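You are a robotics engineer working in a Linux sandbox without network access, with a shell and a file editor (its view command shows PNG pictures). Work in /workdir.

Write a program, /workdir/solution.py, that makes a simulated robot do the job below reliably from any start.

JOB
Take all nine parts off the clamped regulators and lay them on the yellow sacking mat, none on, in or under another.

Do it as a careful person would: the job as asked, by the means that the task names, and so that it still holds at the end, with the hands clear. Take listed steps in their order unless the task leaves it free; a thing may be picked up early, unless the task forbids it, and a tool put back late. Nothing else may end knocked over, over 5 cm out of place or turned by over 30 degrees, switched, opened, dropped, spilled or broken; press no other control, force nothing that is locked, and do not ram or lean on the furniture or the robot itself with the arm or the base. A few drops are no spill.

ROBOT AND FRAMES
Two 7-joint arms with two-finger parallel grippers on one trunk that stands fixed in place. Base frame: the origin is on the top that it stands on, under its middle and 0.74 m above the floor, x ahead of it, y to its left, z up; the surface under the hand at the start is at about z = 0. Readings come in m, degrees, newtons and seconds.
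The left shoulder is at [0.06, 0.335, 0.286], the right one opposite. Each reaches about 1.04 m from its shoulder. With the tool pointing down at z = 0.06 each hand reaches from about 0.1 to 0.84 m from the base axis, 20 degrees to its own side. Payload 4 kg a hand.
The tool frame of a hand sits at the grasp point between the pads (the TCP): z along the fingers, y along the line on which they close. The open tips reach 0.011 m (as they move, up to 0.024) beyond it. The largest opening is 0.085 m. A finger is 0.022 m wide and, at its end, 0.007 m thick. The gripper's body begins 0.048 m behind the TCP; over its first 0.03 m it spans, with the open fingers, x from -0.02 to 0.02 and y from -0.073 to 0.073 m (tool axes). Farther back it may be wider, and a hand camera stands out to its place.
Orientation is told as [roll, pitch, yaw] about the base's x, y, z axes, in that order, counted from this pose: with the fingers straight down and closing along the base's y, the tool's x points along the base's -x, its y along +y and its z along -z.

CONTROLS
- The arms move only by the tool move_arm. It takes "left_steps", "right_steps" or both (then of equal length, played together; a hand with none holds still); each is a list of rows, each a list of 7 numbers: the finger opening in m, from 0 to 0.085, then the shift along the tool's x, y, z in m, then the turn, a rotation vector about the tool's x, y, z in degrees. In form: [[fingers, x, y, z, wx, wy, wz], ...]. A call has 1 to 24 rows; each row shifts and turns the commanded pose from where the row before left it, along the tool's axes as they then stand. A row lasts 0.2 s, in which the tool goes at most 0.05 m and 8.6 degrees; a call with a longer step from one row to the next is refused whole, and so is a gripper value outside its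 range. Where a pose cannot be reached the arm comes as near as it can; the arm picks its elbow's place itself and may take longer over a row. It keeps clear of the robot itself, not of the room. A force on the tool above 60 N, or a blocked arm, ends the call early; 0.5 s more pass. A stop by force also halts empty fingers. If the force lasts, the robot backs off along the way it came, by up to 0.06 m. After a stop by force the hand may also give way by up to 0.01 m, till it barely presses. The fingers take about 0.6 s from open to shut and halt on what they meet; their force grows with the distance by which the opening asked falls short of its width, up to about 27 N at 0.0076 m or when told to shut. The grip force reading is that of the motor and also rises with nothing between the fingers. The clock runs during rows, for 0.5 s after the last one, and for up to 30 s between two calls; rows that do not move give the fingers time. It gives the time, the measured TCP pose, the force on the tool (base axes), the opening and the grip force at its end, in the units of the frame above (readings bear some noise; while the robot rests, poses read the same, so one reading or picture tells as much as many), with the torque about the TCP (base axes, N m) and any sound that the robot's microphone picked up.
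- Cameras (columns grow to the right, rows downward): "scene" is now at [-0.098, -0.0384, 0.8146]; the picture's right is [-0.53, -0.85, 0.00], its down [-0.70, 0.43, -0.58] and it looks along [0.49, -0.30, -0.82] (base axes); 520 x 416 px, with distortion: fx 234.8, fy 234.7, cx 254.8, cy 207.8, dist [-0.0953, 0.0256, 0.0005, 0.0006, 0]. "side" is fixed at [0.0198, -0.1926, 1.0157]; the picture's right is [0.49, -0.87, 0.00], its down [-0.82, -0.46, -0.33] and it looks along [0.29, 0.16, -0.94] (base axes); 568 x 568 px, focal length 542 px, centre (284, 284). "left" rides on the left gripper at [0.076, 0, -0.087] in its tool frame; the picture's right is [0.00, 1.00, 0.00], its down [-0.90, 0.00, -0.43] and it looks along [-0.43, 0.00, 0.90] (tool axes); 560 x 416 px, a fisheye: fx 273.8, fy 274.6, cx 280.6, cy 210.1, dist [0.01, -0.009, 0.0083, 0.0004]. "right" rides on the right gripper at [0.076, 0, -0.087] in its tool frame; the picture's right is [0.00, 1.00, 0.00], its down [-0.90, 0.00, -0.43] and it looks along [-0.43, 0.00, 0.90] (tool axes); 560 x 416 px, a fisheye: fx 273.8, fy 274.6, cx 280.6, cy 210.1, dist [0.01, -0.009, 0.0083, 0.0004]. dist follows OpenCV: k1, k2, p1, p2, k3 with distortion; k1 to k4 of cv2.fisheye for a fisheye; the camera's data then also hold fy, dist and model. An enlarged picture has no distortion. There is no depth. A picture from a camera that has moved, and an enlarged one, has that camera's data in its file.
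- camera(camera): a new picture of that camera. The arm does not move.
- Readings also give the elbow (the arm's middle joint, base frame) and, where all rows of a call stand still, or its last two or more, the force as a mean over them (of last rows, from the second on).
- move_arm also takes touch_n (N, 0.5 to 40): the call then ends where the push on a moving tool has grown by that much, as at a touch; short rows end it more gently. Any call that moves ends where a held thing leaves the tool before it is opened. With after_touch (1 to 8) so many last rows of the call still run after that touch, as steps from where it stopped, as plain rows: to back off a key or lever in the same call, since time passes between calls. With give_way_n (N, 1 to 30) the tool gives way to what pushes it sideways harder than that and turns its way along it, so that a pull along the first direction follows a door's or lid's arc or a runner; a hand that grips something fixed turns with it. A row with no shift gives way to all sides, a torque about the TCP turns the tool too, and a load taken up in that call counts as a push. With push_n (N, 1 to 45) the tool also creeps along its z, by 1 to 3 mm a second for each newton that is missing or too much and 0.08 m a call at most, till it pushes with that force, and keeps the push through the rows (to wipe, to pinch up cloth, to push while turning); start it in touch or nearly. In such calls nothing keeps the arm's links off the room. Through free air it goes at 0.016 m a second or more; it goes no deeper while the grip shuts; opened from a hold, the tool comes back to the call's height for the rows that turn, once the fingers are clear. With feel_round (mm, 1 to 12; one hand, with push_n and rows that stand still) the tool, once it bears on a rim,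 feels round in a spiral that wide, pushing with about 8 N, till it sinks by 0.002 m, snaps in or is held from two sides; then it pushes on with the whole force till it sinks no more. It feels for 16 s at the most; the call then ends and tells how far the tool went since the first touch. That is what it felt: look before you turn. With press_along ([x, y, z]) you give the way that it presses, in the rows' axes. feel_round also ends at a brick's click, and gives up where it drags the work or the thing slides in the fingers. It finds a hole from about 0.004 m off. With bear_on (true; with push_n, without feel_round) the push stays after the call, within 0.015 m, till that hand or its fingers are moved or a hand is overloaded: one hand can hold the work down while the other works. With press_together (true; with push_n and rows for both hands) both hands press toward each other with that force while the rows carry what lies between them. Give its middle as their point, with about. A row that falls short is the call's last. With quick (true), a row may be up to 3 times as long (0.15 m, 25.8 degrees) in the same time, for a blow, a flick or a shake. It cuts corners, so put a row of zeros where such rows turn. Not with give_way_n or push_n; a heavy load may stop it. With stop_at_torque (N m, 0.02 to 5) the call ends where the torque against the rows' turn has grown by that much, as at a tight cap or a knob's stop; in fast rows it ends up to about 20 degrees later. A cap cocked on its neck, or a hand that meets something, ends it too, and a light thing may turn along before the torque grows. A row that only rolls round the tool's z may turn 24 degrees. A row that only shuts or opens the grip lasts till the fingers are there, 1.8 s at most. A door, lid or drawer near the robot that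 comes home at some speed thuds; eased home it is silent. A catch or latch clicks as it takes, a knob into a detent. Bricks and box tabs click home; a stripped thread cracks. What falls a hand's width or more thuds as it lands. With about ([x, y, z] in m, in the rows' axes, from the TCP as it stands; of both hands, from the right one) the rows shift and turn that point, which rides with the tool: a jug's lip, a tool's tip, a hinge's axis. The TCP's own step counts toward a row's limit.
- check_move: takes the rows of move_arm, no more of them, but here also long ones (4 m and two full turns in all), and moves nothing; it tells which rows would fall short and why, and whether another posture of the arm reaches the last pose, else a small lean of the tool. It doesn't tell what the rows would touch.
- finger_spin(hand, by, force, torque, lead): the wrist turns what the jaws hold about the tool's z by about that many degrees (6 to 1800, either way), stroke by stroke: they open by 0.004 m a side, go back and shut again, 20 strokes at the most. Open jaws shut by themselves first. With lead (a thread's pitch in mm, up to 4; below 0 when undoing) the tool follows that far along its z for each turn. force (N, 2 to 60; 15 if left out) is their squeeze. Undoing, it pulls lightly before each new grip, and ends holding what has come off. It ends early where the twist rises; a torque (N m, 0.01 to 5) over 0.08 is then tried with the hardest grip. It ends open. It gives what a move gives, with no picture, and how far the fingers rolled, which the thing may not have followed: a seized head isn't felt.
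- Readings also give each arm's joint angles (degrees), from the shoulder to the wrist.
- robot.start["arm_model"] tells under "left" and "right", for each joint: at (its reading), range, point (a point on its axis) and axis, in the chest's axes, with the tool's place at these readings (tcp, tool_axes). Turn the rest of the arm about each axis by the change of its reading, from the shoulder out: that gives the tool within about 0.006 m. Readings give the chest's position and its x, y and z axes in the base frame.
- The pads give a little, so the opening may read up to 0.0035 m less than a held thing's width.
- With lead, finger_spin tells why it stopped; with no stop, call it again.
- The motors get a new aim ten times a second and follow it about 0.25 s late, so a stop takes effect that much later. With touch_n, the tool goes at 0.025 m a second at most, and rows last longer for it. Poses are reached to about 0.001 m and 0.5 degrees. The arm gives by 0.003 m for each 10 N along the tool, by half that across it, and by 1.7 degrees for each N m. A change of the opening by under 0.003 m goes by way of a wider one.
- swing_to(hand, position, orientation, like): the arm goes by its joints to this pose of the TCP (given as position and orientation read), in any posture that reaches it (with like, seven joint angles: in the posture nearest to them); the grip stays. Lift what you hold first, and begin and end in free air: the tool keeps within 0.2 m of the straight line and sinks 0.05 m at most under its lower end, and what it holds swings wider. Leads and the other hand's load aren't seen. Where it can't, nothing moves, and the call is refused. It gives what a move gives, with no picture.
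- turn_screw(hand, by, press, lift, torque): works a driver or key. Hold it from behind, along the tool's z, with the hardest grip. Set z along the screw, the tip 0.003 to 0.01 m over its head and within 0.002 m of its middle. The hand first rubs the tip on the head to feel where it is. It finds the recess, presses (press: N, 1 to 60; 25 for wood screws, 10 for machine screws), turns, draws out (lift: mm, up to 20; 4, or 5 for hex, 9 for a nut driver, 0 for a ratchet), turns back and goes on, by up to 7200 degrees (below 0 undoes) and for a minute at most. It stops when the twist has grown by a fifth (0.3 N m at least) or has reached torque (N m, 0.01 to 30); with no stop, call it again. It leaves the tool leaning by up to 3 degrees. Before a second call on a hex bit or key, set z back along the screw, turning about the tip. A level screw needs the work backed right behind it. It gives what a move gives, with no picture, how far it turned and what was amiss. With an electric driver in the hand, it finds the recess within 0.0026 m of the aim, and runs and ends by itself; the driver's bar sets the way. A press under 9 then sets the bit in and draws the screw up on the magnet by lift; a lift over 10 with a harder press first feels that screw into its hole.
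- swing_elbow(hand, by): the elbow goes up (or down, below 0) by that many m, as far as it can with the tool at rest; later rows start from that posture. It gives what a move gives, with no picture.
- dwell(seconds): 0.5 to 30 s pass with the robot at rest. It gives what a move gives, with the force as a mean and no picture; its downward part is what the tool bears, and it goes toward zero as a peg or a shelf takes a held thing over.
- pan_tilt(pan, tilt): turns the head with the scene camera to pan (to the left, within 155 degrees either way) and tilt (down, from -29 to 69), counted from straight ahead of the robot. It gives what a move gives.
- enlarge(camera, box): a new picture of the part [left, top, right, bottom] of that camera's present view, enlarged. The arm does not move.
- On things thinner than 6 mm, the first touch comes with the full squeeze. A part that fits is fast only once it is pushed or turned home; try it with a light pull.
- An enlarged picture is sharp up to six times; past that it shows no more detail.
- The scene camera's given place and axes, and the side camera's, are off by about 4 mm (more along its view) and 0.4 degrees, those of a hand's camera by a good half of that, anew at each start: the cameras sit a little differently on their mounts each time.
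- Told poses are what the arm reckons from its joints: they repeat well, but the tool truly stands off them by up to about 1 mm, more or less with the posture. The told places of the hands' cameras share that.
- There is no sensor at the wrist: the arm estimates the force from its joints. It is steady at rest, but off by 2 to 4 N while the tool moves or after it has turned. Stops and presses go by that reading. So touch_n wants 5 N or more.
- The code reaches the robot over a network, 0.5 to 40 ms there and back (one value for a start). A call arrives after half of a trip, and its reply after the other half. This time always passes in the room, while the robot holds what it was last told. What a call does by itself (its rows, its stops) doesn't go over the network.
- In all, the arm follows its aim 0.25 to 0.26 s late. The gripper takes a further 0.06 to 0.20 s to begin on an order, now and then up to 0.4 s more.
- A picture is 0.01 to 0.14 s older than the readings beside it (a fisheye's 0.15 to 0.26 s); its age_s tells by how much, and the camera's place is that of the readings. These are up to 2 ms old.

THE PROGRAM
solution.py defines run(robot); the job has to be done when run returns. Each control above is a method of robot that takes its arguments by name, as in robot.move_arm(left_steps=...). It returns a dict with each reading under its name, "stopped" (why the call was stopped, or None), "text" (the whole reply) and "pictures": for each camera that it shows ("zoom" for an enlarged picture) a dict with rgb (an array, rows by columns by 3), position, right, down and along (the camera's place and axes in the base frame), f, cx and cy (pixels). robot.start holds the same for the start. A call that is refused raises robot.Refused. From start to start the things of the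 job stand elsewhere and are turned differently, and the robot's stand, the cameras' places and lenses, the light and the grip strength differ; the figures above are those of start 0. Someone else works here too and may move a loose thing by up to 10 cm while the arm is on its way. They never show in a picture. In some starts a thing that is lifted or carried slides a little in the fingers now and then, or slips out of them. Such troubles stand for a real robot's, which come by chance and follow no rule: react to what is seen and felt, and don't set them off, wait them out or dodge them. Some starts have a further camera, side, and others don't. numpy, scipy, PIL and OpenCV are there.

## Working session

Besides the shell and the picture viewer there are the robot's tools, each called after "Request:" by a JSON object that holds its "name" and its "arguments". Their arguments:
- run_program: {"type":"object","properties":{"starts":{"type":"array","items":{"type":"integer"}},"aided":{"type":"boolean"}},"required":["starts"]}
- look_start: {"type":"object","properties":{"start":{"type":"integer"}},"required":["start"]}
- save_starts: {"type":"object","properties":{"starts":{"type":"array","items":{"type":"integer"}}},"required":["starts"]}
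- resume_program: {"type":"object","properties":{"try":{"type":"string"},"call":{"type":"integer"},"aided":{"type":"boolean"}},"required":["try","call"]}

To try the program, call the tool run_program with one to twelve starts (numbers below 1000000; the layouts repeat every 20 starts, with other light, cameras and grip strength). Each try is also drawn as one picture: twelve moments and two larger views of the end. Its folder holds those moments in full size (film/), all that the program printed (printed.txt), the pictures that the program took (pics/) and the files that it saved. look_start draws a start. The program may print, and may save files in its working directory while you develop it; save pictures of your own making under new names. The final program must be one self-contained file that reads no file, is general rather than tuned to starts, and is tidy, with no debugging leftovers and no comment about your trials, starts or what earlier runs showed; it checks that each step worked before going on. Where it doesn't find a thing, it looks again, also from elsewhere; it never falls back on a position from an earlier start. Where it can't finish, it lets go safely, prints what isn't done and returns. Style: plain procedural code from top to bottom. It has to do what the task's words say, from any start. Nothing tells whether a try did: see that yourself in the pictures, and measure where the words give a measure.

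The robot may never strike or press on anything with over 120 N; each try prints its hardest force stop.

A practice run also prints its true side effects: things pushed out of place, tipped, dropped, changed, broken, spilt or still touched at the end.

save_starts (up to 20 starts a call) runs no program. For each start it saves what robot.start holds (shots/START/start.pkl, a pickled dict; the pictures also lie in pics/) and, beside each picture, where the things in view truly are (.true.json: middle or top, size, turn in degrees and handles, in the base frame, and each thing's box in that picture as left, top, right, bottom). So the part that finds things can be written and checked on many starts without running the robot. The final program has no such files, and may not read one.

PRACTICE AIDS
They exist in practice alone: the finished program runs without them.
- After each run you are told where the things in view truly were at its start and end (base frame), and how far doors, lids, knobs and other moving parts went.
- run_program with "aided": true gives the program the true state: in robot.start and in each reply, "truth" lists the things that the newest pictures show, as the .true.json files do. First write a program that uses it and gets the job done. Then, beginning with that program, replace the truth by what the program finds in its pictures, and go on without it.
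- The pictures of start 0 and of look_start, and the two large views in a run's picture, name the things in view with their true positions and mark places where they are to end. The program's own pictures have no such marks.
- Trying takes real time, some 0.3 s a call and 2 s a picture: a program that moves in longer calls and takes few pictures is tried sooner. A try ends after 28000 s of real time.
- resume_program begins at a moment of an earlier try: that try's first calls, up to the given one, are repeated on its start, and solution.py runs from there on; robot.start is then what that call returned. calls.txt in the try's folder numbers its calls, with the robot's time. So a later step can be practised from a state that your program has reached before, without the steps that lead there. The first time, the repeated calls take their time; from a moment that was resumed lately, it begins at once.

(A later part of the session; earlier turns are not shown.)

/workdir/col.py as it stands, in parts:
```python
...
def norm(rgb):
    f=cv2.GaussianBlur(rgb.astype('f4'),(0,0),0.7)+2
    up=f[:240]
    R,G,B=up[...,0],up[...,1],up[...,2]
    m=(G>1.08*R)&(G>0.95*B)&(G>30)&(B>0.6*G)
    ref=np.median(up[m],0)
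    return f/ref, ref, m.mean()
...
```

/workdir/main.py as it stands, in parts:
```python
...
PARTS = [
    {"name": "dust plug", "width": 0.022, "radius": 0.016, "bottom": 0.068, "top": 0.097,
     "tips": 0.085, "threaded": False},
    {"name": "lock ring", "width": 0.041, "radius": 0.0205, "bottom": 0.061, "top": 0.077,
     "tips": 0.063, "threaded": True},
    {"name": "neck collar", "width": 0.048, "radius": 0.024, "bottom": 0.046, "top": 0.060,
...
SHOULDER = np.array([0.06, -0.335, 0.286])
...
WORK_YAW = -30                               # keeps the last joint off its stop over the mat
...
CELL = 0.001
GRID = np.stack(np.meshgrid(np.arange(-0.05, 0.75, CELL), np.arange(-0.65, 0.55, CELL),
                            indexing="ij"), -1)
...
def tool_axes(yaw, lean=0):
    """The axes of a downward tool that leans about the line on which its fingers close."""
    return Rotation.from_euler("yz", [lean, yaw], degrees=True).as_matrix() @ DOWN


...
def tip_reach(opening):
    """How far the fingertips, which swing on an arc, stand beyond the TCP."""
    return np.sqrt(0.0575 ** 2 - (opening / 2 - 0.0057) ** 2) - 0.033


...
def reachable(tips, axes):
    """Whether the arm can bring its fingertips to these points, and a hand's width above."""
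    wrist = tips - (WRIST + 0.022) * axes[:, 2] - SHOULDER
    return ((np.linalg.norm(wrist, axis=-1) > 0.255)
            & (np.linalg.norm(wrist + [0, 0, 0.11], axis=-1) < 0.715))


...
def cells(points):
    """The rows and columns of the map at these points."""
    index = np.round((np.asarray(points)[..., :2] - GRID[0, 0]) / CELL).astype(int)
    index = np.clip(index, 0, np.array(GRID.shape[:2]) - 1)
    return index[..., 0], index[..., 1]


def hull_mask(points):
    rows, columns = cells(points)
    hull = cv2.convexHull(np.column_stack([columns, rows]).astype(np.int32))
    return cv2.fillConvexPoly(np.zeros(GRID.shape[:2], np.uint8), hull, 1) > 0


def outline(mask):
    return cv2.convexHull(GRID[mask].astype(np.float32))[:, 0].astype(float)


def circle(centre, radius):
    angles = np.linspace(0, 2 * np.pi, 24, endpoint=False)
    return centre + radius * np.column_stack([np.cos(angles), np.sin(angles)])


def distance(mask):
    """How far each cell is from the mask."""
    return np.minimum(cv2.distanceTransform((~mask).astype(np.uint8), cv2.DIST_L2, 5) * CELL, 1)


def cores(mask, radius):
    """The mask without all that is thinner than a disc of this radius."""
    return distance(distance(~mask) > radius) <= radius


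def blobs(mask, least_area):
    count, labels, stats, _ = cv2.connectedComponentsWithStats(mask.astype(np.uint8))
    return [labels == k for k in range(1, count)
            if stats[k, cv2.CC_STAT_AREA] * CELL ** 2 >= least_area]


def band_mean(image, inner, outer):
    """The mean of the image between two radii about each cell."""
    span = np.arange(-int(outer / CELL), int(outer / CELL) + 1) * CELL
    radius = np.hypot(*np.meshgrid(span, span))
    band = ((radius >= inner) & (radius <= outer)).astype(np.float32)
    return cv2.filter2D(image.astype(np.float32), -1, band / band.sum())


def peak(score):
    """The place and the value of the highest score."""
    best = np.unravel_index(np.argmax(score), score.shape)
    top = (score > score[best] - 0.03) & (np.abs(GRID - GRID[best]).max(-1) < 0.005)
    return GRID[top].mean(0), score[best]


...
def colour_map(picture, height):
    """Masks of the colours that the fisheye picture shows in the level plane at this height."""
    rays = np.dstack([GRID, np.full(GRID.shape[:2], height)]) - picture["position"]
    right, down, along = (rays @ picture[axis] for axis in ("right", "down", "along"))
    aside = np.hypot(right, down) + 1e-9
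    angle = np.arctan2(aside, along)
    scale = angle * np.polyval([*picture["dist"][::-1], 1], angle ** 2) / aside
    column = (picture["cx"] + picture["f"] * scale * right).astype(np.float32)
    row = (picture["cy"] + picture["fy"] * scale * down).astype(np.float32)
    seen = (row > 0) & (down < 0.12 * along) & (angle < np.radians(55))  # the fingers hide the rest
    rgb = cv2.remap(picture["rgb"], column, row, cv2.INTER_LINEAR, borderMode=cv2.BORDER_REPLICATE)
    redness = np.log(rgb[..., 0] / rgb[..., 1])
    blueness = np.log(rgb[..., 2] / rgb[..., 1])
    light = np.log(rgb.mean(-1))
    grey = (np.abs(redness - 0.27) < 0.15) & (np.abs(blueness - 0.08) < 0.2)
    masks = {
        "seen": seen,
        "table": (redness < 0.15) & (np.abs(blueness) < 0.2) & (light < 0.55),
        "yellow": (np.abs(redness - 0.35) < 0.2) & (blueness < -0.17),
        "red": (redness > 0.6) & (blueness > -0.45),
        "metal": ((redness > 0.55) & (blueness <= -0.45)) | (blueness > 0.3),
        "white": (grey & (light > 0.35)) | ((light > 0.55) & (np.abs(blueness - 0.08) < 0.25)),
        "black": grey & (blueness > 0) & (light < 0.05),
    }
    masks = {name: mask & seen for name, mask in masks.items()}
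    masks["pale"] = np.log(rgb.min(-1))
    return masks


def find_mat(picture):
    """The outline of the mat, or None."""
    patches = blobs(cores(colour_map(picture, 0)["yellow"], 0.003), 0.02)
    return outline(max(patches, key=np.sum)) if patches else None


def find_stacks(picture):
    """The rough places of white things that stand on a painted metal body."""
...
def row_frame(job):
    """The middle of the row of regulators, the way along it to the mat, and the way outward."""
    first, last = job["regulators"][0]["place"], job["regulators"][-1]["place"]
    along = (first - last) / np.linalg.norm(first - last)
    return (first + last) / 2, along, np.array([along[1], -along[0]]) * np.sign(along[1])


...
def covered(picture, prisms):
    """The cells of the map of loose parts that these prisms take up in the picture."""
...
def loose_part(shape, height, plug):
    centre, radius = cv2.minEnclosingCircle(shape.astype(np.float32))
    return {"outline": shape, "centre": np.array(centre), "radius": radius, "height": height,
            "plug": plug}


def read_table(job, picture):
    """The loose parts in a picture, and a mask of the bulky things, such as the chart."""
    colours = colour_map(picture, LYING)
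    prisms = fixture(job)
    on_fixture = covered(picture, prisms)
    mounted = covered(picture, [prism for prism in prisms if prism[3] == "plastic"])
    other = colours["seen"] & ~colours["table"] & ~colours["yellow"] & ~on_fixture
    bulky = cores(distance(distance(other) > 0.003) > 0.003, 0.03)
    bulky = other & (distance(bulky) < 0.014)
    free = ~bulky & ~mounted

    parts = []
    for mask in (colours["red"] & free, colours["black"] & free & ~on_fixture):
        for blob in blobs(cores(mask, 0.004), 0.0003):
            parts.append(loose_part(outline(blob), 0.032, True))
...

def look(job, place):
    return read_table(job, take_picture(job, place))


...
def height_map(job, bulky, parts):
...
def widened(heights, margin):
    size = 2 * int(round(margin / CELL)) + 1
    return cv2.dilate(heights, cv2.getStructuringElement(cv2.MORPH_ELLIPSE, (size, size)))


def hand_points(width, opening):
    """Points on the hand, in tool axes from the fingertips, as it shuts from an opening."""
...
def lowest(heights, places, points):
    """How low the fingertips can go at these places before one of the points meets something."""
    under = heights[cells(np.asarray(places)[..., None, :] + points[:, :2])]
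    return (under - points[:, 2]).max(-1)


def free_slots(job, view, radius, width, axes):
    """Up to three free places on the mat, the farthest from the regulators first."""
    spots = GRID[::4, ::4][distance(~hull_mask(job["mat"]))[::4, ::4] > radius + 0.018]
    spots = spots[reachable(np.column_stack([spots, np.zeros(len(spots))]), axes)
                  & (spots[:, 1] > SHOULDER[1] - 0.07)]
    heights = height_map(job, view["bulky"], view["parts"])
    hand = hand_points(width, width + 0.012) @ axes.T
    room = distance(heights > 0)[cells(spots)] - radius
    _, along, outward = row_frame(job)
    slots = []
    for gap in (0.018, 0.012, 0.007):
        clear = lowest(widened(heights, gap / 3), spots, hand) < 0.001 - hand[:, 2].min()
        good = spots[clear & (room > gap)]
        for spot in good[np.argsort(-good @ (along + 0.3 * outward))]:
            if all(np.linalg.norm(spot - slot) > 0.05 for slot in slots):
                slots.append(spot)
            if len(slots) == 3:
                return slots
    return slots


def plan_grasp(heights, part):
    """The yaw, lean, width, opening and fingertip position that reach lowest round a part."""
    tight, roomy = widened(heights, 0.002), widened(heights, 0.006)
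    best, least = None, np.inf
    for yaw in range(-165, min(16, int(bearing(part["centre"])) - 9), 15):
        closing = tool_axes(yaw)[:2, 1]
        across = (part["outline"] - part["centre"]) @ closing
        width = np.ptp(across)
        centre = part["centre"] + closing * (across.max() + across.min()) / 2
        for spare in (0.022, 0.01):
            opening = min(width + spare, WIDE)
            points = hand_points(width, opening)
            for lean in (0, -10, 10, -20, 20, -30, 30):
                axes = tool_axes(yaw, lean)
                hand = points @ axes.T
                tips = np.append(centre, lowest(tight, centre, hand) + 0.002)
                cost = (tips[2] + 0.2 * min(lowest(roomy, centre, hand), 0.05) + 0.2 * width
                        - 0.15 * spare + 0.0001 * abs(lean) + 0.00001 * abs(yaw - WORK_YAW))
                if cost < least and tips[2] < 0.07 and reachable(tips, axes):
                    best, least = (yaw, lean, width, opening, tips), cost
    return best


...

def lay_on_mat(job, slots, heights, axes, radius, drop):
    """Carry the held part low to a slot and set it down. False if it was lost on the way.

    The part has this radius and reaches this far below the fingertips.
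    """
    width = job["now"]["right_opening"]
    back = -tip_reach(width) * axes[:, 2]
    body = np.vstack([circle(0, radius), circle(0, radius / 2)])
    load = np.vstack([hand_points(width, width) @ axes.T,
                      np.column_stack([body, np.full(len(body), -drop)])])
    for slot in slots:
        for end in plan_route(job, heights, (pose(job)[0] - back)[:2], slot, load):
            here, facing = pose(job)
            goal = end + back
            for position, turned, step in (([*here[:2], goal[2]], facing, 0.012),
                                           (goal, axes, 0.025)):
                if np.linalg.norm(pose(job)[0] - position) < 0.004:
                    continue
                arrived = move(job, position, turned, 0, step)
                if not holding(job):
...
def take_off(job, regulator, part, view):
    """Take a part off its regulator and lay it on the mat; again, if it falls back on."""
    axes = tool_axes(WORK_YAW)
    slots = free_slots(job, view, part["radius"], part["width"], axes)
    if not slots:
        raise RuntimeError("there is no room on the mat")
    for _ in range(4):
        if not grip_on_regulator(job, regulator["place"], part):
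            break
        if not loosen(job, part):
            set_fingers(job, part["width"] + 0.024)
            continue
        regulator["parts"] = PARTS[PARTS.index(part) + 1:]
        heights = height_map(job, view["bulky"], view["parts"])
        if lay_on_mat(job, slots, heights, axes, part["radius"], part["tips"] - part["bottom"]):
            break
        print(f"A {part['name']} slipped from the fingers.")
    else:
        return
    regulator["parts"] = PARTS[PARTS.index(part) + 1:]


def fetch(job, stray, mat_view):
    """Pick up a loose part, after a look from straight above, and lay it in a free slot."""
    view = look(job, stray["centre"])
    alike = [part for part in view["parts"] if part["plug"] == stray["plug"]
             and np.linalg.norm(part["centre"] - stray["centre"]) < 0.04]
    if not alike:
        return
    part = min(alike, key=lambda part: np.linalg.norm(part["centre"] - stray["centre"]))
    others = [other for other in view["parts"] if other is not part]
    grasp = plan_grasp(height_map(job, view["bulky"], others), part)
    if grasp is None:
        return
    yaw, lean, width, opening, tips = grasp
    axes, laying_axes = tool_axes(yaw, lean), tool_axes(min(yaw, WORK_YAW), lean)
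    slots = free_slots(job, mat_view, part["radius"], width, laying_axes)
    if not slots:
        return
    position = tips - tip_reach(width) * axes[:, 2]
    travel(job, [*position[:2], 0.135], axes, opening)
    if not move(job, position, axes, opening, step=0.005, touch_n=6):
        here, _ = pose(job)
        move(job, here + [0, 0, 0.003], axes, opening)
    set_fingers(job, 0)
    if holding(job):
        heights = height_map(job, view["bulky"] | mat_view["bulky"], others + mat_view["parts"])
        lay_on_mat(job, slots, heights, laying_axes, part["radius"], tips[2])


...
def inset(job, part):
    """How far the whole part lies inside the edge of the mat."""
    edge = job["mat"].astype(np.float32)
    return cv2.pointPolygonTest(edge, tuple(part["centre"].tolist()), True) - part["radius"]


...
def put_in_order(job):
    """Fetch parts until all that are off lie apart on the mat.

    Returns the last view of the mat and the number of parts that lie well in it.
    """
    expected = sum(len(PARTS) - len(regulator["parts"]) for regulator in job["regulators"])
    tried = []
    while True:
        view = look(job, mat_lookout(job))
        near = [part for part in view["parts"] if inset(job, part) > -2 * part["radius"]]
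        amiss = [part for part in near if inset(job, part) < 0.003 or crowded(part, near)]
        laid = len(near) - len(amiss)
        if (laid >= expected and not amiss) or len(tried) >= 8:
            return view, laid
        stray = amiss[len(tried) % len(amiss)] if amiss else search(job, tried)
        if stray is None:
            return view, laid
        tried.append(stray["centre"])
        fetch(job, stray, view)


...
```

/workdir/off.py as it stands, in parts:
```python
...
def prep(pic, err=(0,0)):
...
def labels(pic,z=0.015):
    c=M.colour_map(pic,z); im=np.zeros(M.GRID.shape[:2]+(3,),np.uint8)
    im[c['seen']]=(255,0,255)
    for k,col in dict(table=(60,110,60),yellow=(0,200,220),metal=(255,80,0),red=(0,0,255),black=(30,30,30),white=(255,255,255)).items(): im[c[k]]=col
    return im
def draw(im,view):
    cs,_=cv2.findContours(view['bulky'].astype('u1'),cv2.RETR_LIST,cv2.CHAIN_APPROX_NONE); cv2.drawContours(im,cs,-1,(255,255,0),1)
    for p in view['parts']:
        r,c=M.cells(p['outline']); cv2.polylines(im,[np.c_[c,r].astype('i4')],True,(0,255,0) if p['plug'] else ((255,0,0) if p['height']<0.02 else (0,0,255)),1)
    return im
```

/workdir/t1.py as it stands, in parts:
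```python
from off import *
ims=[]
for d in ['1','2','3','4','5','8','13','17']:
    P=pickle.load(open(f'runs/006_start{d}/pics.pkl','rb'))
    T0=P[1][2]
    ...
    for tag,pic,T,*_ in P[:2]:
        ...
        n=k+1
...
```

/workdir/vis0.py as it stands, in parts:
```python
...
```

View /workdir/tmp/a.png

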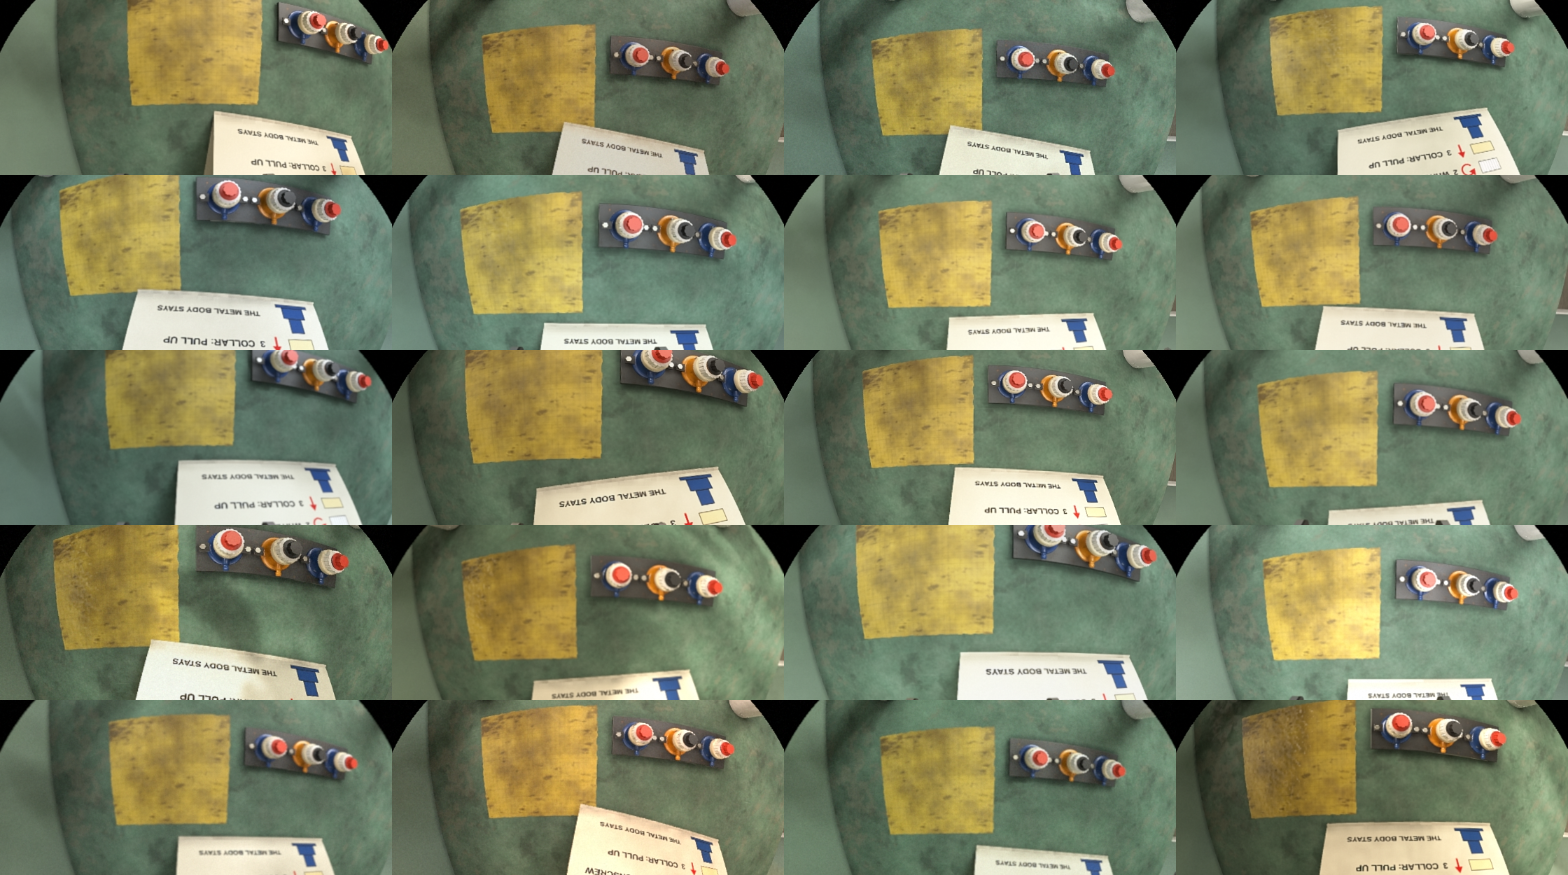

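```bash
cd /workdir; python - <<'E'
s=open('main.py').read()
old=s[s.index("    grey = (np.abs(redness - 0.27)"):s.index("    masks = {name: mask & seen")]
new='''    muted = (redness < 0.5) & (blueness > -0.13) & (blueness < 0.3)
    grey = muted & ((redness + blueness > 0.14) | (light > 0.75))
    masks = {
        "seen": seen,
        "table": muted & ~grey,
        "yellow": (np.abs(redness - 0.35) < 0.2) & (blueness <= -0.13),
        "red": (redness > 0.6) & (blueness > -0.45),
        "metal": ((redness > 0.55) & (blueness <= -0.45)) | (blueness > 0.3),
        "white": grey & (light > 0.35),
        "black": grey & (blueness > -0.05) & (light < 0.05),
    }
'''
s=s.replace(old,new)
old=s[s.index("    other = colours[\"seen\"] & ~colours"):s.index("def look(job")]
new='''    other = ~colours["table"] & ~colours["yellow"] & ~on_fixture
    large = cores(distance(distance(other) > 0.003) > 0.003, 0.03)
    bulky = other & colours["seen"] & (distance(large) < 0.02)

    parts = []
    for mask in (colours["red"] & ~mounted, colours["black"] & ~on_fixture):
        for blob in blobs(cores(mask & ~large, 0.004), 0.0003):
            parts.append(loose_part(outline(distance(blob) <= CELL), 0.032, True))

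    # Rings and collars that lie flat show as white bands round a hole.
    white = colours["white"] & ~mounted
    score = (band_mean(white, 0.015, 0.0195) - band_mean(white, 0, 0.011)
             - 0.5 * band_mean(white, 0.027, 0.031))
    score[large] = 0
    wide = band_mean(white, 0.0215, 0.0235)
    while score.max() > 0.6:
        centre, _ = peak(score)
        radius = PARTS[2 if wide[cells(centre)] > 0.65 else 1]["radius"]
        parts.append(loose_part(circle(centre, radius), 0.017, False))
        taken = hull_mask(circle(centre, radius + 0.005))
        score[taken] = 0
        white &= ~taken

    # What white is left belongs to ones that are tilted, on edge or partly covered.
    for blob in blobs(cores(white, 0.002), 0.0004):
        part = loose_part(outline(blob), 0.045, False)
        if 0.016 < part["radius"] < 0.035 and not (blob & large).any():
            parts.append(part)
    for part in parts:
        bulky &= ~hull_mask(circle(part["centre"], part["radius"] + 0.004))
    return {"parts": parts, "bulky": bulky}


'''
s=s.replace(old,new)
s=s.replace("inset(job, part) < 0.003 or","inset(job, part) < 0.009 or")
open('main.py','w').write(s)
E
cat > t3.py <<'E'
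from off import *
import json,glob
ims=[]
for i in range(20):
    s=pickle.load(open(f'shots/{i}/start.pkl','rb'))
    T=[t for f in glob.glob(f'shots/{i}/pics/*.true.json') for t in json.load(open(f))['things']]
    regs=sorted({tuple(t['centre'][:2]) for t in T if 'collar' in t['name']},key=lambda p:p[1]); regs=[np.array(r) for r in regs]
    mt=[t for t in T if 'mat' in t['name']][0]['top']
    pic=prep(s['pictures']['right'])
    job={'regulators':[{'place':r,'parts':list(M.PARTS)} for r in regs]}
    view=M.read_table(job,pic); mat=M.find_mat(pic); st=M.find_stacks(pic)
    job['mat']=mat
    # fill the mat
    v={'bulky':view['bulky'],'parts':[]}; n=0
    for part in M.PARTS:
        for k in range(3):
            sl=M.free_slots(job,v,part['radius'],part['width'],M.tool_axes(M.WORK_YAW))
            if sl: v['parts'].append(M.loose_part(M.circle(sl[0],part['radius']+(0.001 if part is M.PARTS[0] else 0)),0.032 if part is M.PARTS[0] else 0.017,part is M.PARTS[0])); n+=1
    print(i,len(st),'false',[(p['centre'].round(3).tolist(),p['plug']) for p in view['parts']],np.round(np.r_[mat.min(0)-mt[:2],mat.max(0)-mt[:2]],3),n)
    v['parts']+=view['parts']
    ims.append(cv2.resize(draw(labels(pic),v)[150:650,150:900],None,fx=.55,fy=.55,interpolation=cv2.INTER_AREA))
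cv2.imwrite('tmp/a.png',np.vstack([np.hstack(ims[i:i+4]) for i in range(0,20,4)]))
E
time python t3.py
```

```text
0 2 false [] [-0.107 -0.146  0.133  0.142] 9
1 3 false [] [-0.137 -0.146  0.133  0.147] 9
2 3 false [] [-0.138 -0.147  0.13   0.143] 9
3 3 false [] [-0.136 -0.146  0.133  0.143] 9
4 3 false [] [-0.136 -0.147  0.133  0.144] 9
5 3 false [] [-0.137 -0.145  0.129  0.142] 9
6 3 false [] [-0.138 -0.149  0.132  0.142] 9
7 3 false [] [-0.137 -0.15   0.133  0.142] 9
8 2 false [] [-0.108 -0.147  0.13   0.142] 9
9 2 false [] [-0.115 -0.143  0.134  0.144] 9
10 3 false [] [-0.14  -0.153  0.132  0.14 ] 8
11 3 false [] [-0.135 -0.142  0.129  0.143] 9
12 3 false [] [-0.134 -0.144  0.134  0.146] 9
13 3 false [] [-0.132 -0.144  0.134  0.143] 9
14 2 false [] [-0.113 -0.141  0.134  0.144] 9
15 3 false [] [-0.14  -0.148  0.127  0.141] 9
16 3 false [] [-0.138 -0.152  0.133  0.141] 9
17 3 false [] [-0.131 -0.146  0.135  0.141] 9
18 3 false [] [-0.135 -0.148  0.134  0.144] 9
19 3 false [] [-0.133 -0.148  0.135  0.14 ] 9
real	1m7.016s
user	0m57.818s
sys	0m10.008s
```

View /workdir/tmp/a.png

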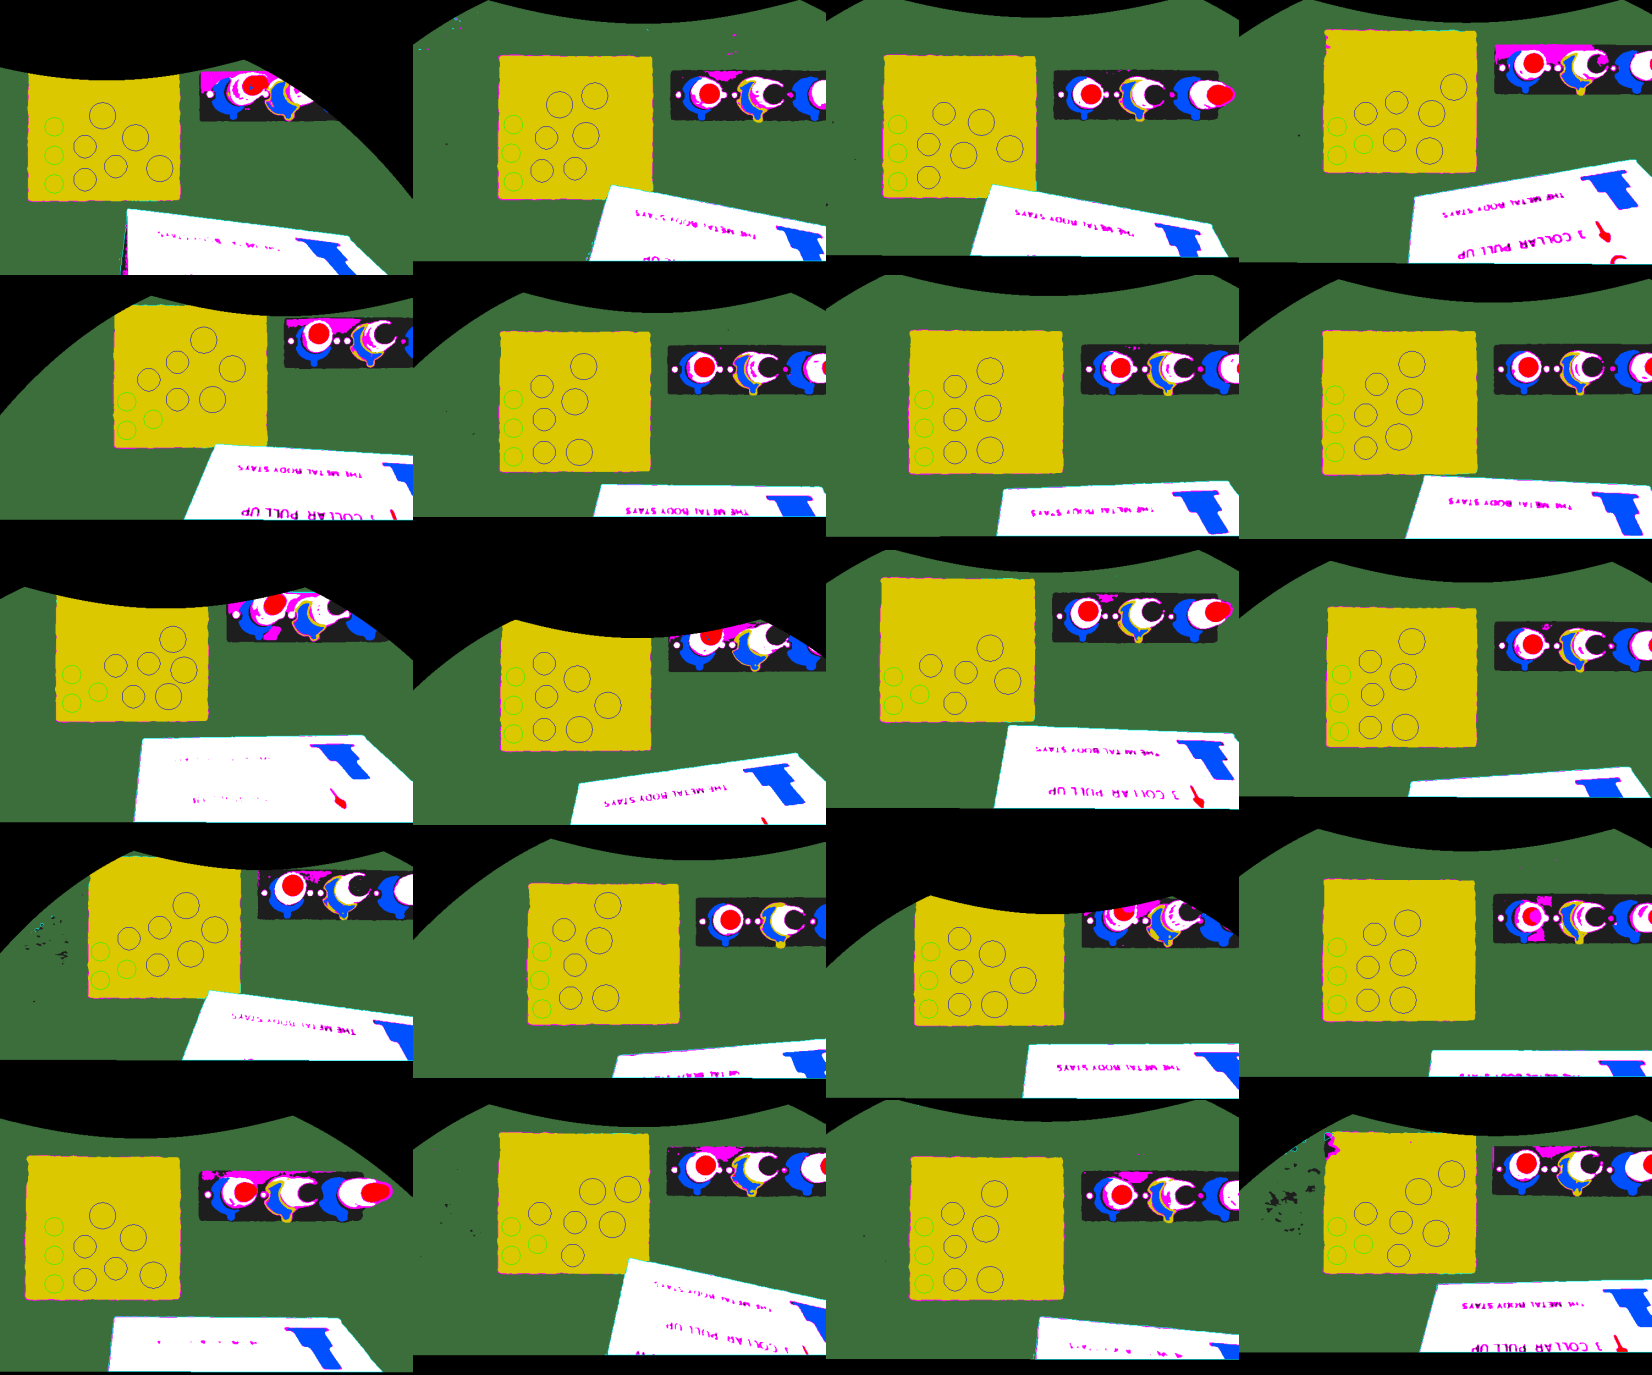

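```bash
cd /workdir; python - <<'E'
s=open('main.py').read()
def rep(a,b):
    global s
    assert s.count(a)==1,(s.count(a),a)
    s=s.replace(a,b)
rep('''"red": (redness > 0.6) & (blueness > -0.45),''','''"red": (redness > 0.5) & (blueness > -0.35),''')
rep('''"metal": ((redness > 0.55) & (blueness <= -0.45)) | (blueness > 0.3),''','''"metal": ((redness > 0.55) & (blueness <= -0.35)) | (blueness > 0.3),''')
rep('''"black": grey & (blueness > -0.05) & (light < 0.05),''','''"black": muted & (redness + blueness > 0.19) & (light < 0.05),''')
rep('''blobs(cores(mask & ~large, 0.004), 0.0003)''','''blobs(band_mean(mask & ~large, 0, 0.005) > 0.5, 0.0003)''')
old=s[s.index("def free_slots"):s.index("def plan_grasp")]
new='''def free_slots(job, view, radius, width, level_axes):
    """Up to three free places on the mat with the tool's axes there, the farthest first.

    Where room is short, the hand tilts a little, which lets it come nearer to the shoulder.
    """
    spots = GRID[::4, ::4][distance(~hull_mask(job["mat"]))[::4, ::4] > radius + 0.022]
    spots = spots[spots[:, 1] > SHOULDER[1] - 0.07]
    _, along, outward = row_frame(job)
    spots = spots[np.argsort(-spots @ (along + 0.3 * outward))]
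    heights = height_map(job, view["bulky"], view["parts"])
    room = distance(heights > 0)[cells(spots)] - radius
    slots = []
    for gap, tilt in ((0.015, 0), (0.015, 10), (0.008, 10)):
        axes = Rotation.from_euler("y", tilt, degrees=True).as_matrix() @ level_axes
        hand = hand_points(width, width + 0.012) @ axes.T
        clear = lowest(widened(heights, gap / 3), spots, hand) < 0.001 - hand[:, 2].min()
        near = reachable(np.column_stack([spots, np.zeros(len(spots))]), axes)
        for spot in spots[clear & near & (room > gap)]:
            if all(np.linalg.norm(spot - slot) > 0.05 for slot, _ in slots):
                slots.append((spot, axes))
            if len(slots) == 3:
                return slots
    return slots


'''
s=s.replace(old,new)
old=s[s.index("def lay_on_mat"):s.index("        for end in plan_route")]
new='''def lay_on_mat(job, slots, heights, radius, drop):
    """Carry the held part low to a slot and set it down. False if it was lost on the way.

    The part has this radius and reaches this far below the fingertips.
    """
    width = job["now"]["right_opening"]
    body = np.vstack([circle(0, radius), circle(0, radius / 2)])
    for slot, axes in slots:
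        back = -tip_reach(width) * axes[:, 2]
        load = np.vstack([hand_points(width, width) @ axes.T,
                          np.column_stack([body, np.full(len(body), -drop)])])
'''
s=s.replace(old,new)
rep('''    axes = tool_axes(WORK_YAW)
    slots = free_slots(job, view, part["radius"], part["width"], axes)
''','''    slots = free_slots(job, view, part["radius"], part["width"], tool_axes(WORK_YAW))
''')
rep('''lay_on_mat(job, slots, heights, axes, part["radius"], part["tips"]''','''lay_on_mat(job, slots, heights, part["radius"], part["tips"]''')
rep('''    axes, laying_axes = tool_axes(yaw, lean), tool_axes(min(yaw, WORK_YAW), lean)
    slots = free_slots(job, mat_view, part["radius"], width, laying_axes)
''','''    slots = free_slots(job, mat_view, part["radius"], width, tool_axes(min(yaw, WORK_YAW), lean))
''')
rep('''    position = tips - tip_reach(width) * axes[:, 2]
''','''    axes = tool_axes(yaw, lean)
    position = tips - tip_reach(width) * axes[:, 2]
''')
rep('''lay_on_mat(job, slots, heights, laying_axes, part["radius"], tips[2])''','''lay_on_mat(job, slots, heights, part["radius"], tips[2])''')
open('main.py','w').write(s)
E
sed -i "s/M.circle(sl\[0\],/M.circle(sl[0][0],/; s/for part in M.PARTS:/for part in M.PARTS+M.PARTS[2:]:/" t3.py; python t3.py | awk '{print $1,$2,$3,$4,$NF}' | tr '\n' ';'; python t1.py | grep counts
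cat > harness.py <<'E'


# ================= development harness (not part of the final program) =================
import pickle, sys, traceback
LOG = open('log.txt', 'w'); PICS = []; STAT = dict(elbow=0.0, calls=0, force=0.0)
def log(*a): print(*a, file=LOG, flush=True)
def brief(r):
    extra = [l for l in r['text'].split('\n') if not l.startswith(('time','left','right_','right joints','right hand out','chest','head','stopped'))]
    return f"t{r['time']} p{r['right_position']} o{r['right_orientation']} F{r['right_wrist_force']} w{r['right_opening']} g{r['right_grasp_force']} E{r['right_elbow'][1]} J7 {r['right_joint angles'][6]} J4 {r['right_joint angles'][3]} {(r['stopped'] or '')[:120]} {extra or ''}"
class Spy:
    def __init__(s, robot): s.r = robot; s.start = robot.start; s.Refused = robot.Refused; s.last = robot.start; s.truth = None
    def __getattr__(s, name):
        def call(**kw):
            r = getattr(s.r, name)(**kw); STAT['calls'] += 1
            if 'right_position' in r:
                s.last = r; STAT['elbow'] = min(STAT['elbow'], r['right_elbow'][1])
                STAT['force'] = max(STAT['force'], float(np.linalg.norm(r['right_wrist_force'])))
                log('   ', STAT['calls'], name, {k: (len(v) if k.endswith('steps') else v) for k, v in kw.items()}, brief(r))
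            elif r.get('pictures'):
                s.truth = r.get('truth')
                PICS.append([STAT['calls'], list(r['pictures'].values())[0], r.get('truth'), None, None])
            return r
        return call
def short(v):
    if isinstance(v, np.ndarray): return np.round(v, 4).tolist() if v.size <= 3 else '[..]'
    if isinstance(v, dict):
        if 'robot' in v: return 'job'
        return {k: short(x) for k, x in v.items() if k in ('name', 'place', 'centre', 'radius', 'plug', 'height') or (k == 'parts' and 'bulky' in v)}
    if isinstance(v, (list, tuple)): return [short(x) for x in v]
    if isinstance(v, (float, np.floating)): return round(float(v), 4)
    return v
def trace(name):
    f = globals()[name]
    def g(*a, **k):
        if name in ('take_off', 'fetch', 'search', 'put_in_order'): log('>>', name, short(a[1:3]) if name == 'take_off' else short(a[1:2]))
        out = f(*a, **k)
        if name == 'take_picture':
            PICS[-1][3] = out['position']; PICS[-1][4] = [dict(place=g['place'], parts=list(g['parts'])) for g in a[0]['regulators']], a[0]['mat']
        elif name == 'survey': log('<< survey', short([g['place'] for g in a[0]['regulators']]), 'err', short(a[0]['camera_error']), short(a[0]['mat'].min(0)), short(a[0]['mat'].max(0)))
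        elif name == 'put_in_order': log('<<', name, out[1])
        elif name == 'read_table': log('<<', name, [(short(p['centre']), round(p['radius'], 3), 'P' if p['plug'] else 'H' if p['height'] < 0.02 else 'odd') for p in out['parts']])
        else: log('<<', name, short(out))
        if name == 'fetch': STAT['fetch'] = STAT.get('fetch', 0) + 1
        if name == 'search': STAT['search'] = STAT.get('search', 0) + 1
        return out
    globals()[name] = g
for _n in ('take_picture', 'centre_stack', 'survey', 'read_table', 'free_slots', 'plan_grasp', 'plan_route', 'lay_on_mat', 'grip_on_regulator', 'loosen', 'take_off', 'fetch', 'search', 'put_in_order'): trace(_n)
_run = run
def run(robot):
    spy = Spy(robot)
    try: _run(spy)
    finally:
        pickle.dump(PICS, open('pics.pkl', 'wb')); print(STAT, 'time', spy.last['time'])
E
cat main.py harness.py > solution.py
```

```text
0 2 false [] 10;1 3 false [] 12;2 3 false [] 12;3 3 false [] 11;4 3 false [] 10;5 3 false [] 12;6 3 false [] 12;7 3 false [] 12;8 2 false [] 11;9 2 false [] 11;10 3 false [] 11;11 3 false [] 12;12 3 false [] 12;13 3 false [] 12;14 2 false [] 11;15 3 false [] 12;16 3 false [] 12;17 3 false [] 10;18 3 false [] 12;19 3 false [([0.184, 11;   counts [1, 2, 3, 4, 5, 6, 7, 8, 9] 0.9
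   counts [1, 2, 3, 4, 5, 6, 7, 8, 9] 0.7
   counts [1, 2, 3, 4, 5, 6, 7, 8, 9] 0.7
   counts [1, 2, 3, 4, 5, 6, 7, 8, 9] 0.7
   counts [1, 2, 3, 4, 5, 6, 7, 8, 9] 0.7
   counts [1, 2, 3, 4, 5, 6, 7, 8, 9] 0.6
   counts [1, 2, 3, 4, 5, 6, 7, 8, 9] 0.7
   counts [1, 2, 3, 4, 5, 6, 7, 8, 9] 0.8
```

Request:
{"name": "run_program", "arguments": {"starts": [10,0]}}

```text
start 10: the program ran to its end; ended at 563 s after 203 calls; force stops 0; side effects: none; picture: runs/007_start10/film.png
truly, at the start (base frame, m): yellow sacking mat top [0.285, -0.26, 0.0], turned -90.0 degrees; cream neck collar middle [0.225, 0.163, 0.053], turned -90.0 degrees; cream neck collar middle [0.225, 0.065, 0.053], turned -90.0 degrees; cream neck collar middle [0.225, -0.033, 0.053], turned -90.0 degrees; white lock ring middle [0.225, 0.163, 0.069], turned -90.0 degrees; white lock ring middle [0.225, 0.065, 0.069], turned -90.0 degrees; white lock ring middle [0.225, -0.033, 0.069], turned -90.0 degrees; red dust plug middle [0.225, 0.163, 0.083], turned -90.0 degrees; black dust plug middle [0.225, 0.065, 0.083], turned -90.0 degrees; red dust plug middle [0.225, -0.033, 0.083], turned -90.0 degrees; stripping chart middle [0.526, 0.041, 0.132], turned -92.0 degrees; clamped regulators middle [0.225, 0.065, 0.04], turned -90.0 degrees
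truly, at the end (base frame, m): yellow sacking mat top [0.285, -0.26, 0.0], turned -90.0 degrees; cream neck collar middle [0.246, -0.165, 0.007], turned -90.0 degrees; cream neck collar middle [0.289, -0.209, 0.007], turned -92.0 degrees; cream neck collar middle [0.355, -0.217, 0.007], turned -93.0 degrees; white lock ring middle [0.303, -0.265, 0.008], turned -94.0 degrees; white lock ring middle [0.359, -0.277, 0.008], turned -94.0 degrees; white lock ring middle [0.315, -0.325, 0.008], turned -91.0 degrees; red dust plug middle [0.369, -0.325, 0.015], turned -90.0 degrees; black dust plug middle [0.335, -0.369, 0.015], turned -90.0 degrees; red dust plug middle [0.381, -0.369, 0.015], turned -90.0 degrees; stripping chart middle [0.526, 0.041, 0.132], turned -92.0 degrees; clamped regulators middle [0.225, 0.065, 0.04], turned -90.0 degrees
Done: all 9 parts lie apart on the mat.
{'elbow': -0.4451, 'calls': 203, 'force': 13.345785851721134} time 563.2

start 0: the program ran to its end; ended at 365 s after 127 calls; force stops 0; side effects: none; picture: runs/007_start0/film.png
truly, at the start (base frame, m): yellow sacking mat top [0.335, -0.31, 0.0], turned -90.0 degrees; cream neck collar middle [0.275, 0.113, 0.053], turned -90.0 degrees; cream neck collar middle [0.275, 0.015, 0.053], turned -90.0 degrees; cream neck collar middle [0.275, -0.083, 0.053], turned -90.0 degrees; white lock ring middle [0.275, 0.113, 0.069], turned -90.0 degrees; white lock ring middle [0.275, 0.015, 0.069], turned -90.0 degrees; white lock ring middle [0.275, -0.083, 0.069], turned -90.0 degrees; red dust plug middle [0.275, 0.113, 0.083], turned -90.0 degrees; black dust plug middle [0.275, 0.015, 0.083], turned -90.0 degrees; red dust plug middle [0.275, -0.083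, 0.083], turned -90.0 degrees; clamped regulators middle [0.275, 0.015, 0.04], turned -90.0 degrees; stripping chart middle [0.603, -0.069, 0.132], turned -97.0 degrees
truly, at the end (base frame, m): yellow sacking mat top [0.335, -0.31, 0.0], turned -90.0 degrees; cream neck collar middle [0.275, 0.113, 0.053], turned -90.0 degrees; cream neck collar middle [0.275, 0.015, 0.053], turned -90.0 degrees; cream neck collar middle [0.275, -0.083, 0.053], turned -90.0 degrees; white lock ring middle [0.275, 0.113, 0.069], turned -90.0 degrees; white lock ring middle [0.309, -0.35, 0.008], turned -103.0 degrees; white lock ring middle [0.419, -0.349, 0.008], turned -91.0 degrees; red dust plug middle [0.339, -0.402, 0.015], turned -90.0 degrees; black dust plug middle [0.381, -0.401, 0.015], turned -76.0 degrees; red dust plug middle [0.429, -0.402, 0.015], turned -90.0 degrees
A lock ring slipped from the fingers.
Stopped: the hand did not get to [ 0.311 -0.358  0.14 ].
Not done: the neck collar is still on regulator 1.
Not done: the neck collar is still on regulator 2.
Not done: the lock ring is still on regulator 3.
Not done: the neck collar is still on regulator 3.
Not done: only 4 of 9 parts were seen lying apart on the mat.
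{'elbow': -0.4791, 'calls': 127, 'force': 6.009159675029446} time 365.0
```

```bash
cd /workdir; grep -h "survey\|centre_stack" runs/007_start*/log.txt; tail -42 runs/007_start0/log.txt | cut -c1-260
```

```text
<< centre_stack [0.275, 0.0145]
<< centre_stack [0.2747, 0.1127]
<< centre_stack [0.275, -0.0835]
<< centre_stack [0.2785, 0.0165]
<< centre_stack [0.275, 0.0145]
<< survey [[0.2768, -0.0826], [0.2768, 0.0154], [0.2765, 0.1136]] err [0.0018, -0.0009] [0.203, -0.455] [0.47, -0.167]
<< centre_stack [0.223, 0.062]
<< centre_stack [0.223, -0.036]
<< centre_stack [0.2237, 0.1603]
<< centre_stack [0.23, 0.0645]
<< centre_stack [0.2235, 0.062]
<< survey [[0.2263, -0.0349], [0.2263, 0.0631], [0.227, 0.1614]] err [0.0033, -0.0011] [0.15, -0.41] [0.421, -0.117]
    98 move_arm {'right_steps': 4} t231.7 p[0.274, -0.0829, 0.1035] o[-1.3, 0.0, 100.2] F[-1.5, 2.9, -4.2] w0.0409 g26.2 E-0.3341 J7 169.2 J4 124.6  
<< loosen True
<< plan_route [[0.418, -0.35, 0.098]]
    99 move_arm {'right_steps': 2} t232.7 p[0.2738, -0.0833, 0.1208] o[-1.2, 0.0, 100.1] F[0.3, 1.8, -5.1] w0.0409 g27.0 E-0.347 J7 168.9 J4 123.5  
    100 move_arm {'right_steps': 9} t235.1 p[0.3509, -0.2244, 0.1201] o[-0.7, -0.4, 31.4] F[-0.1, 1.2, -1.4] w0.0409 g26.6 E-0.4641 J7 137.4 J4 126.0  
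    101 swing_elbow {'hand': 'right', 'by': 0.1} t237.4 p[0.3508, -0.2243, 0.1205] o[-0.7, -0.4, 31.5] F[1.0, 0.6, -2.5] w0.0409 g27.0 E-0.3372 J7 174.7 J4 126.8  
    102 move_arm {'right_steps': 8} t239.5 p[0.4194, -0.3495, 0.1206] o[0.2, -0.1, -29.5] F[-1.2, -0.9, 1.1] w0.0409 g26.6 E-0.3788 J7 144.1 J4 118.1  
    103 move_arm {'right_steps': 18, 'touch_n': 6} t243.7 p[0.4195, -0.349, 0.068] o[0.1, -0.1, -29.9] F[1.0, 0.6, 0.1] w0.0409 g26.9 E-0.383 J7 140.3 J4 121.2  
    104 move_arm {'right_steps': 17, 'touch_n': 6} t247.5 p[0.4194, -0.3495, 0.0251] o[-0.4, 0.0, -29.9] F[-1.3, 1.0, -0.8] w0.0409 g26.8 E-0.376 J7 138.8 J4 122.6 stopped in row 17 (right hand): the force on the tool changed by as much as was asked; the comma
    105 move_arm {'right_steps': 1} t248.4 p[0.4195, -0.3495, 0.025] o[-0.4, 0.0, -29.9] F[-1.1, 1.2, -0.8] w0.0535 g0.0 E-0.376 J7 138.8 J4 122.6  
<< lay_on_mat True
<< take_off None
>> put_in_order []
    106 move_arm {'right_steps': 3} t249.6 p[0.4185, -0.3491, 0.1404] o[-0.4, -0.2, -29.9] F[0.9, -1.2, -0.6] w0.0535 g0.0 E-0.377 J7 143.5 J4 116.5  
    107 move_arm {'right_steps': 4} t250.9 p[0.42, -0.3501, 0.2992] o[-0.2, -0.1, -29.9] F[-0.7, -0.2, -0.7] w0.0851 g0.1 E-0.3571 J7 149.7 J4 98.5  
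    108 move_arm {'right_steps': 3} t252.1 p[0.3674, -0.2906, 0.3005] o[0.1, 0.4, -6.7] F[0.2, 0.3, 0.1] w0.0851 g0.0 E-0.3399 J7 165.1 J4 105.5  
    109 dwell {'seconds': 0.5} t253.1 p[0.3679, -0.2906, 0.3007] o[0.1, 0.5, -6.9] F[0.6, 0.2, -0.3] w0.0851 g0.0 E-0.341 J7 165.1 J4 105.4  
<< read_table [([0.34, -0.4016], 0.017, 'P'), ([0.4304, -0.4024], 0.017, 'P'), ([0.3817, -0.4016], 0.015, 'P'), ([0.4187, -0.3486], 0.021, 'H')]
<< put_in_order 4
>> take_off [{'place': [0.2768, 0.0154]}, {'name': 'lock ring', 'radius': 0.0205}]
<< free_slots [[[0.31, -0.358], '[..]'], [[0.362, -0.342], '[..]'], [[0.406, -0.294], '[..]']]
    111 move_arm {'right_steps': 4} t255.5 p[0.3219, -0.1361, 0.2999] o[-0.1, -0.2, -18.5] F[-0.4, -1.0, -1.5] w0.0653 g0.1 E-0.3351 J7 120.9 J4 103.3  
    112 move_arm {'right_steps': 4} t256.9 p[0.2769, 0.0164, 0.2995] o[-0.2, -0.2, -30.4] F[1.3, -1.1, -0.8] w0.0653 g0.1 E-0.2721 J7 79.0 J4 89.7  
    113 move_arm {'right_steps': 5} t258.5 p[0.2769, 0.016, 0.1301] o[0.0, -0.1, -29.9] F[1.9, 0.2, -1.1] w0.0653 g0.2 E-0.2172 J7 69.8 J4 108.0  
    114 move_arm {'right_steps': 9, 'touch_n': 8} t260.8 p[0.2774, 0.0149, 0.0857] o[0.1, -0.1, -29.9] F[-1.8, 1.0, -0.1] w0.0653 g0.0 E-0.1941 J7 66.4 J4 110.9  
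    115 move_arm {'right_steps': 1} t262.4 p[0.2768, 0.0143, 0.0863] o[-0.1, 0.0, -29.8] F[-3.4, -2.1, 0.1] w0.0409 g26.6 E-0.1941 J7 66.5 J4 110.9  
<< grip_on_regulator True
    116 finger_spin {'hand': 'right', 'by': -1200, 'force': 20, 'lead': -2} t328.7 p[0.2747, 0.0152, 0.0911] o[-0.8, -0.2, 90.2] F[-2.8, 3.7, -3.3] w0.0607 g0.0 E-0.239 J7 160.2 J4 110.8  ['fingers rolled: -661.0', 'strokes: 6']
    117 finger_spin {'hand': 'right', 'by': -1200, 'force': 20, 'lead': -2} t347.9 p[0.2746, 0.0147, 0.0971] o[-0.9, -0.2, 100.0] F[-3.2, 3.4, -3.7] w0.0403 g27.1 E-0.2441 J7 168.8 J4 110.6 it has come off its thread and is still held ['fingers rolled: -190.0'
    118 move_arm {'right_steps': 4} t349.2 p[0.2741, 0.0144, 0.1053] o[-0.9, -0.1, 100.0] F[-4.3, 1.8, -3.3] w0.0403 g26.3 E-0.2479 J7 169.5 J4 110.2  
<< loosen True
<< plan_route [[0.3666, 0.0146, 0.098], [0.3669, -0.1543, 0.018], [0.31, -0.358, 0.018]]
    119 move_arm {'right_steps': 2} t350.2 p[0.2741, 0.0141, 0.1211] o[-0.9, -0.1, 100.0] F[-3.3, 2.9, -4.1] w0.0403 g26.3 E-0.2539 J7 170.9 J4 109.3  
    120 move_arm {'right_steps': 17} t354.1 p[0.3664, 0.0155, 0.12] o[0.1, -0.1, -29.8] F[-1.2, -0.6, -0.4] w0.0403 g26.9 E-0.231 J7 75.9 J4 98.3  
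    121 move_arm {'right_steps': 7} t356.0 p[0.3668, 0.0151, 0.0405] o[0.1, 0.0, -29.8] F[-1.4, -0.9, 0.0] w0.0403 g26.3 E-0.1981 J7 71.0 J4 102.0  
    122 move_arm {'right_steps': 7} t357.9 p[0.3657, -0.1544, 0.0409] o[-0.2, 0.0, -30.3] F[-1.2, 0.0, -1.4] w0.0403 g27.2 E-0.307 J7 80.2 J4 122.8  
    123 move_arm {'right_steps': 9} t360.4 p[0.3105, -0.3581, 0.0406] o[0.2, -0.1, -29.7] F[-0.9, 0.0, 0.2] w0.0297 g0.0 E-0.436 J7 101.9 J4 141.3  
    124 swing_elbow {'hand': 'right', 'by': 0.1} t361.7 p[0.3111, -0.3584, 0.04] o[0.2, -0.1, -29.7] F[-0.9, -1.6, 0.3] w0.0 g18.8 E-0.4099 J7 114.5 J4 141.4  
<< lay_on_mat False
    125 move_arm {'right_steps': 3} t362.4 p[0.3113, -0.3586, 0.0401] o[0.2, -0.1, -29.7] F[-1.3, -1.2, -0.6] w0.0 g19.6 E-0.4109 J7 114.1 J4 141.3 stopped in row 1 (right hand): the held thing left the tool; the commanded pose is now the measured one 
    126 move_arm {'right_steps': 3} t363.5 p[0.3112, -0.3588, 0.14] o[0.0, -0.3, -29.7] F[-1.0, -0.6, -1.0] w0.0 g19.8 E-0.407 J7 137.7 J4 133.5  
    127 move_arm {'right_steps': 5} t365.0 p[0.3118, -0.3593, 0.3005] o[0.5, 0.0, -29.7] F[-1.8, -1.4, -0.5] w0.0851 g0.0 E-0.2759 J7 168.2 J4 112.8  
```

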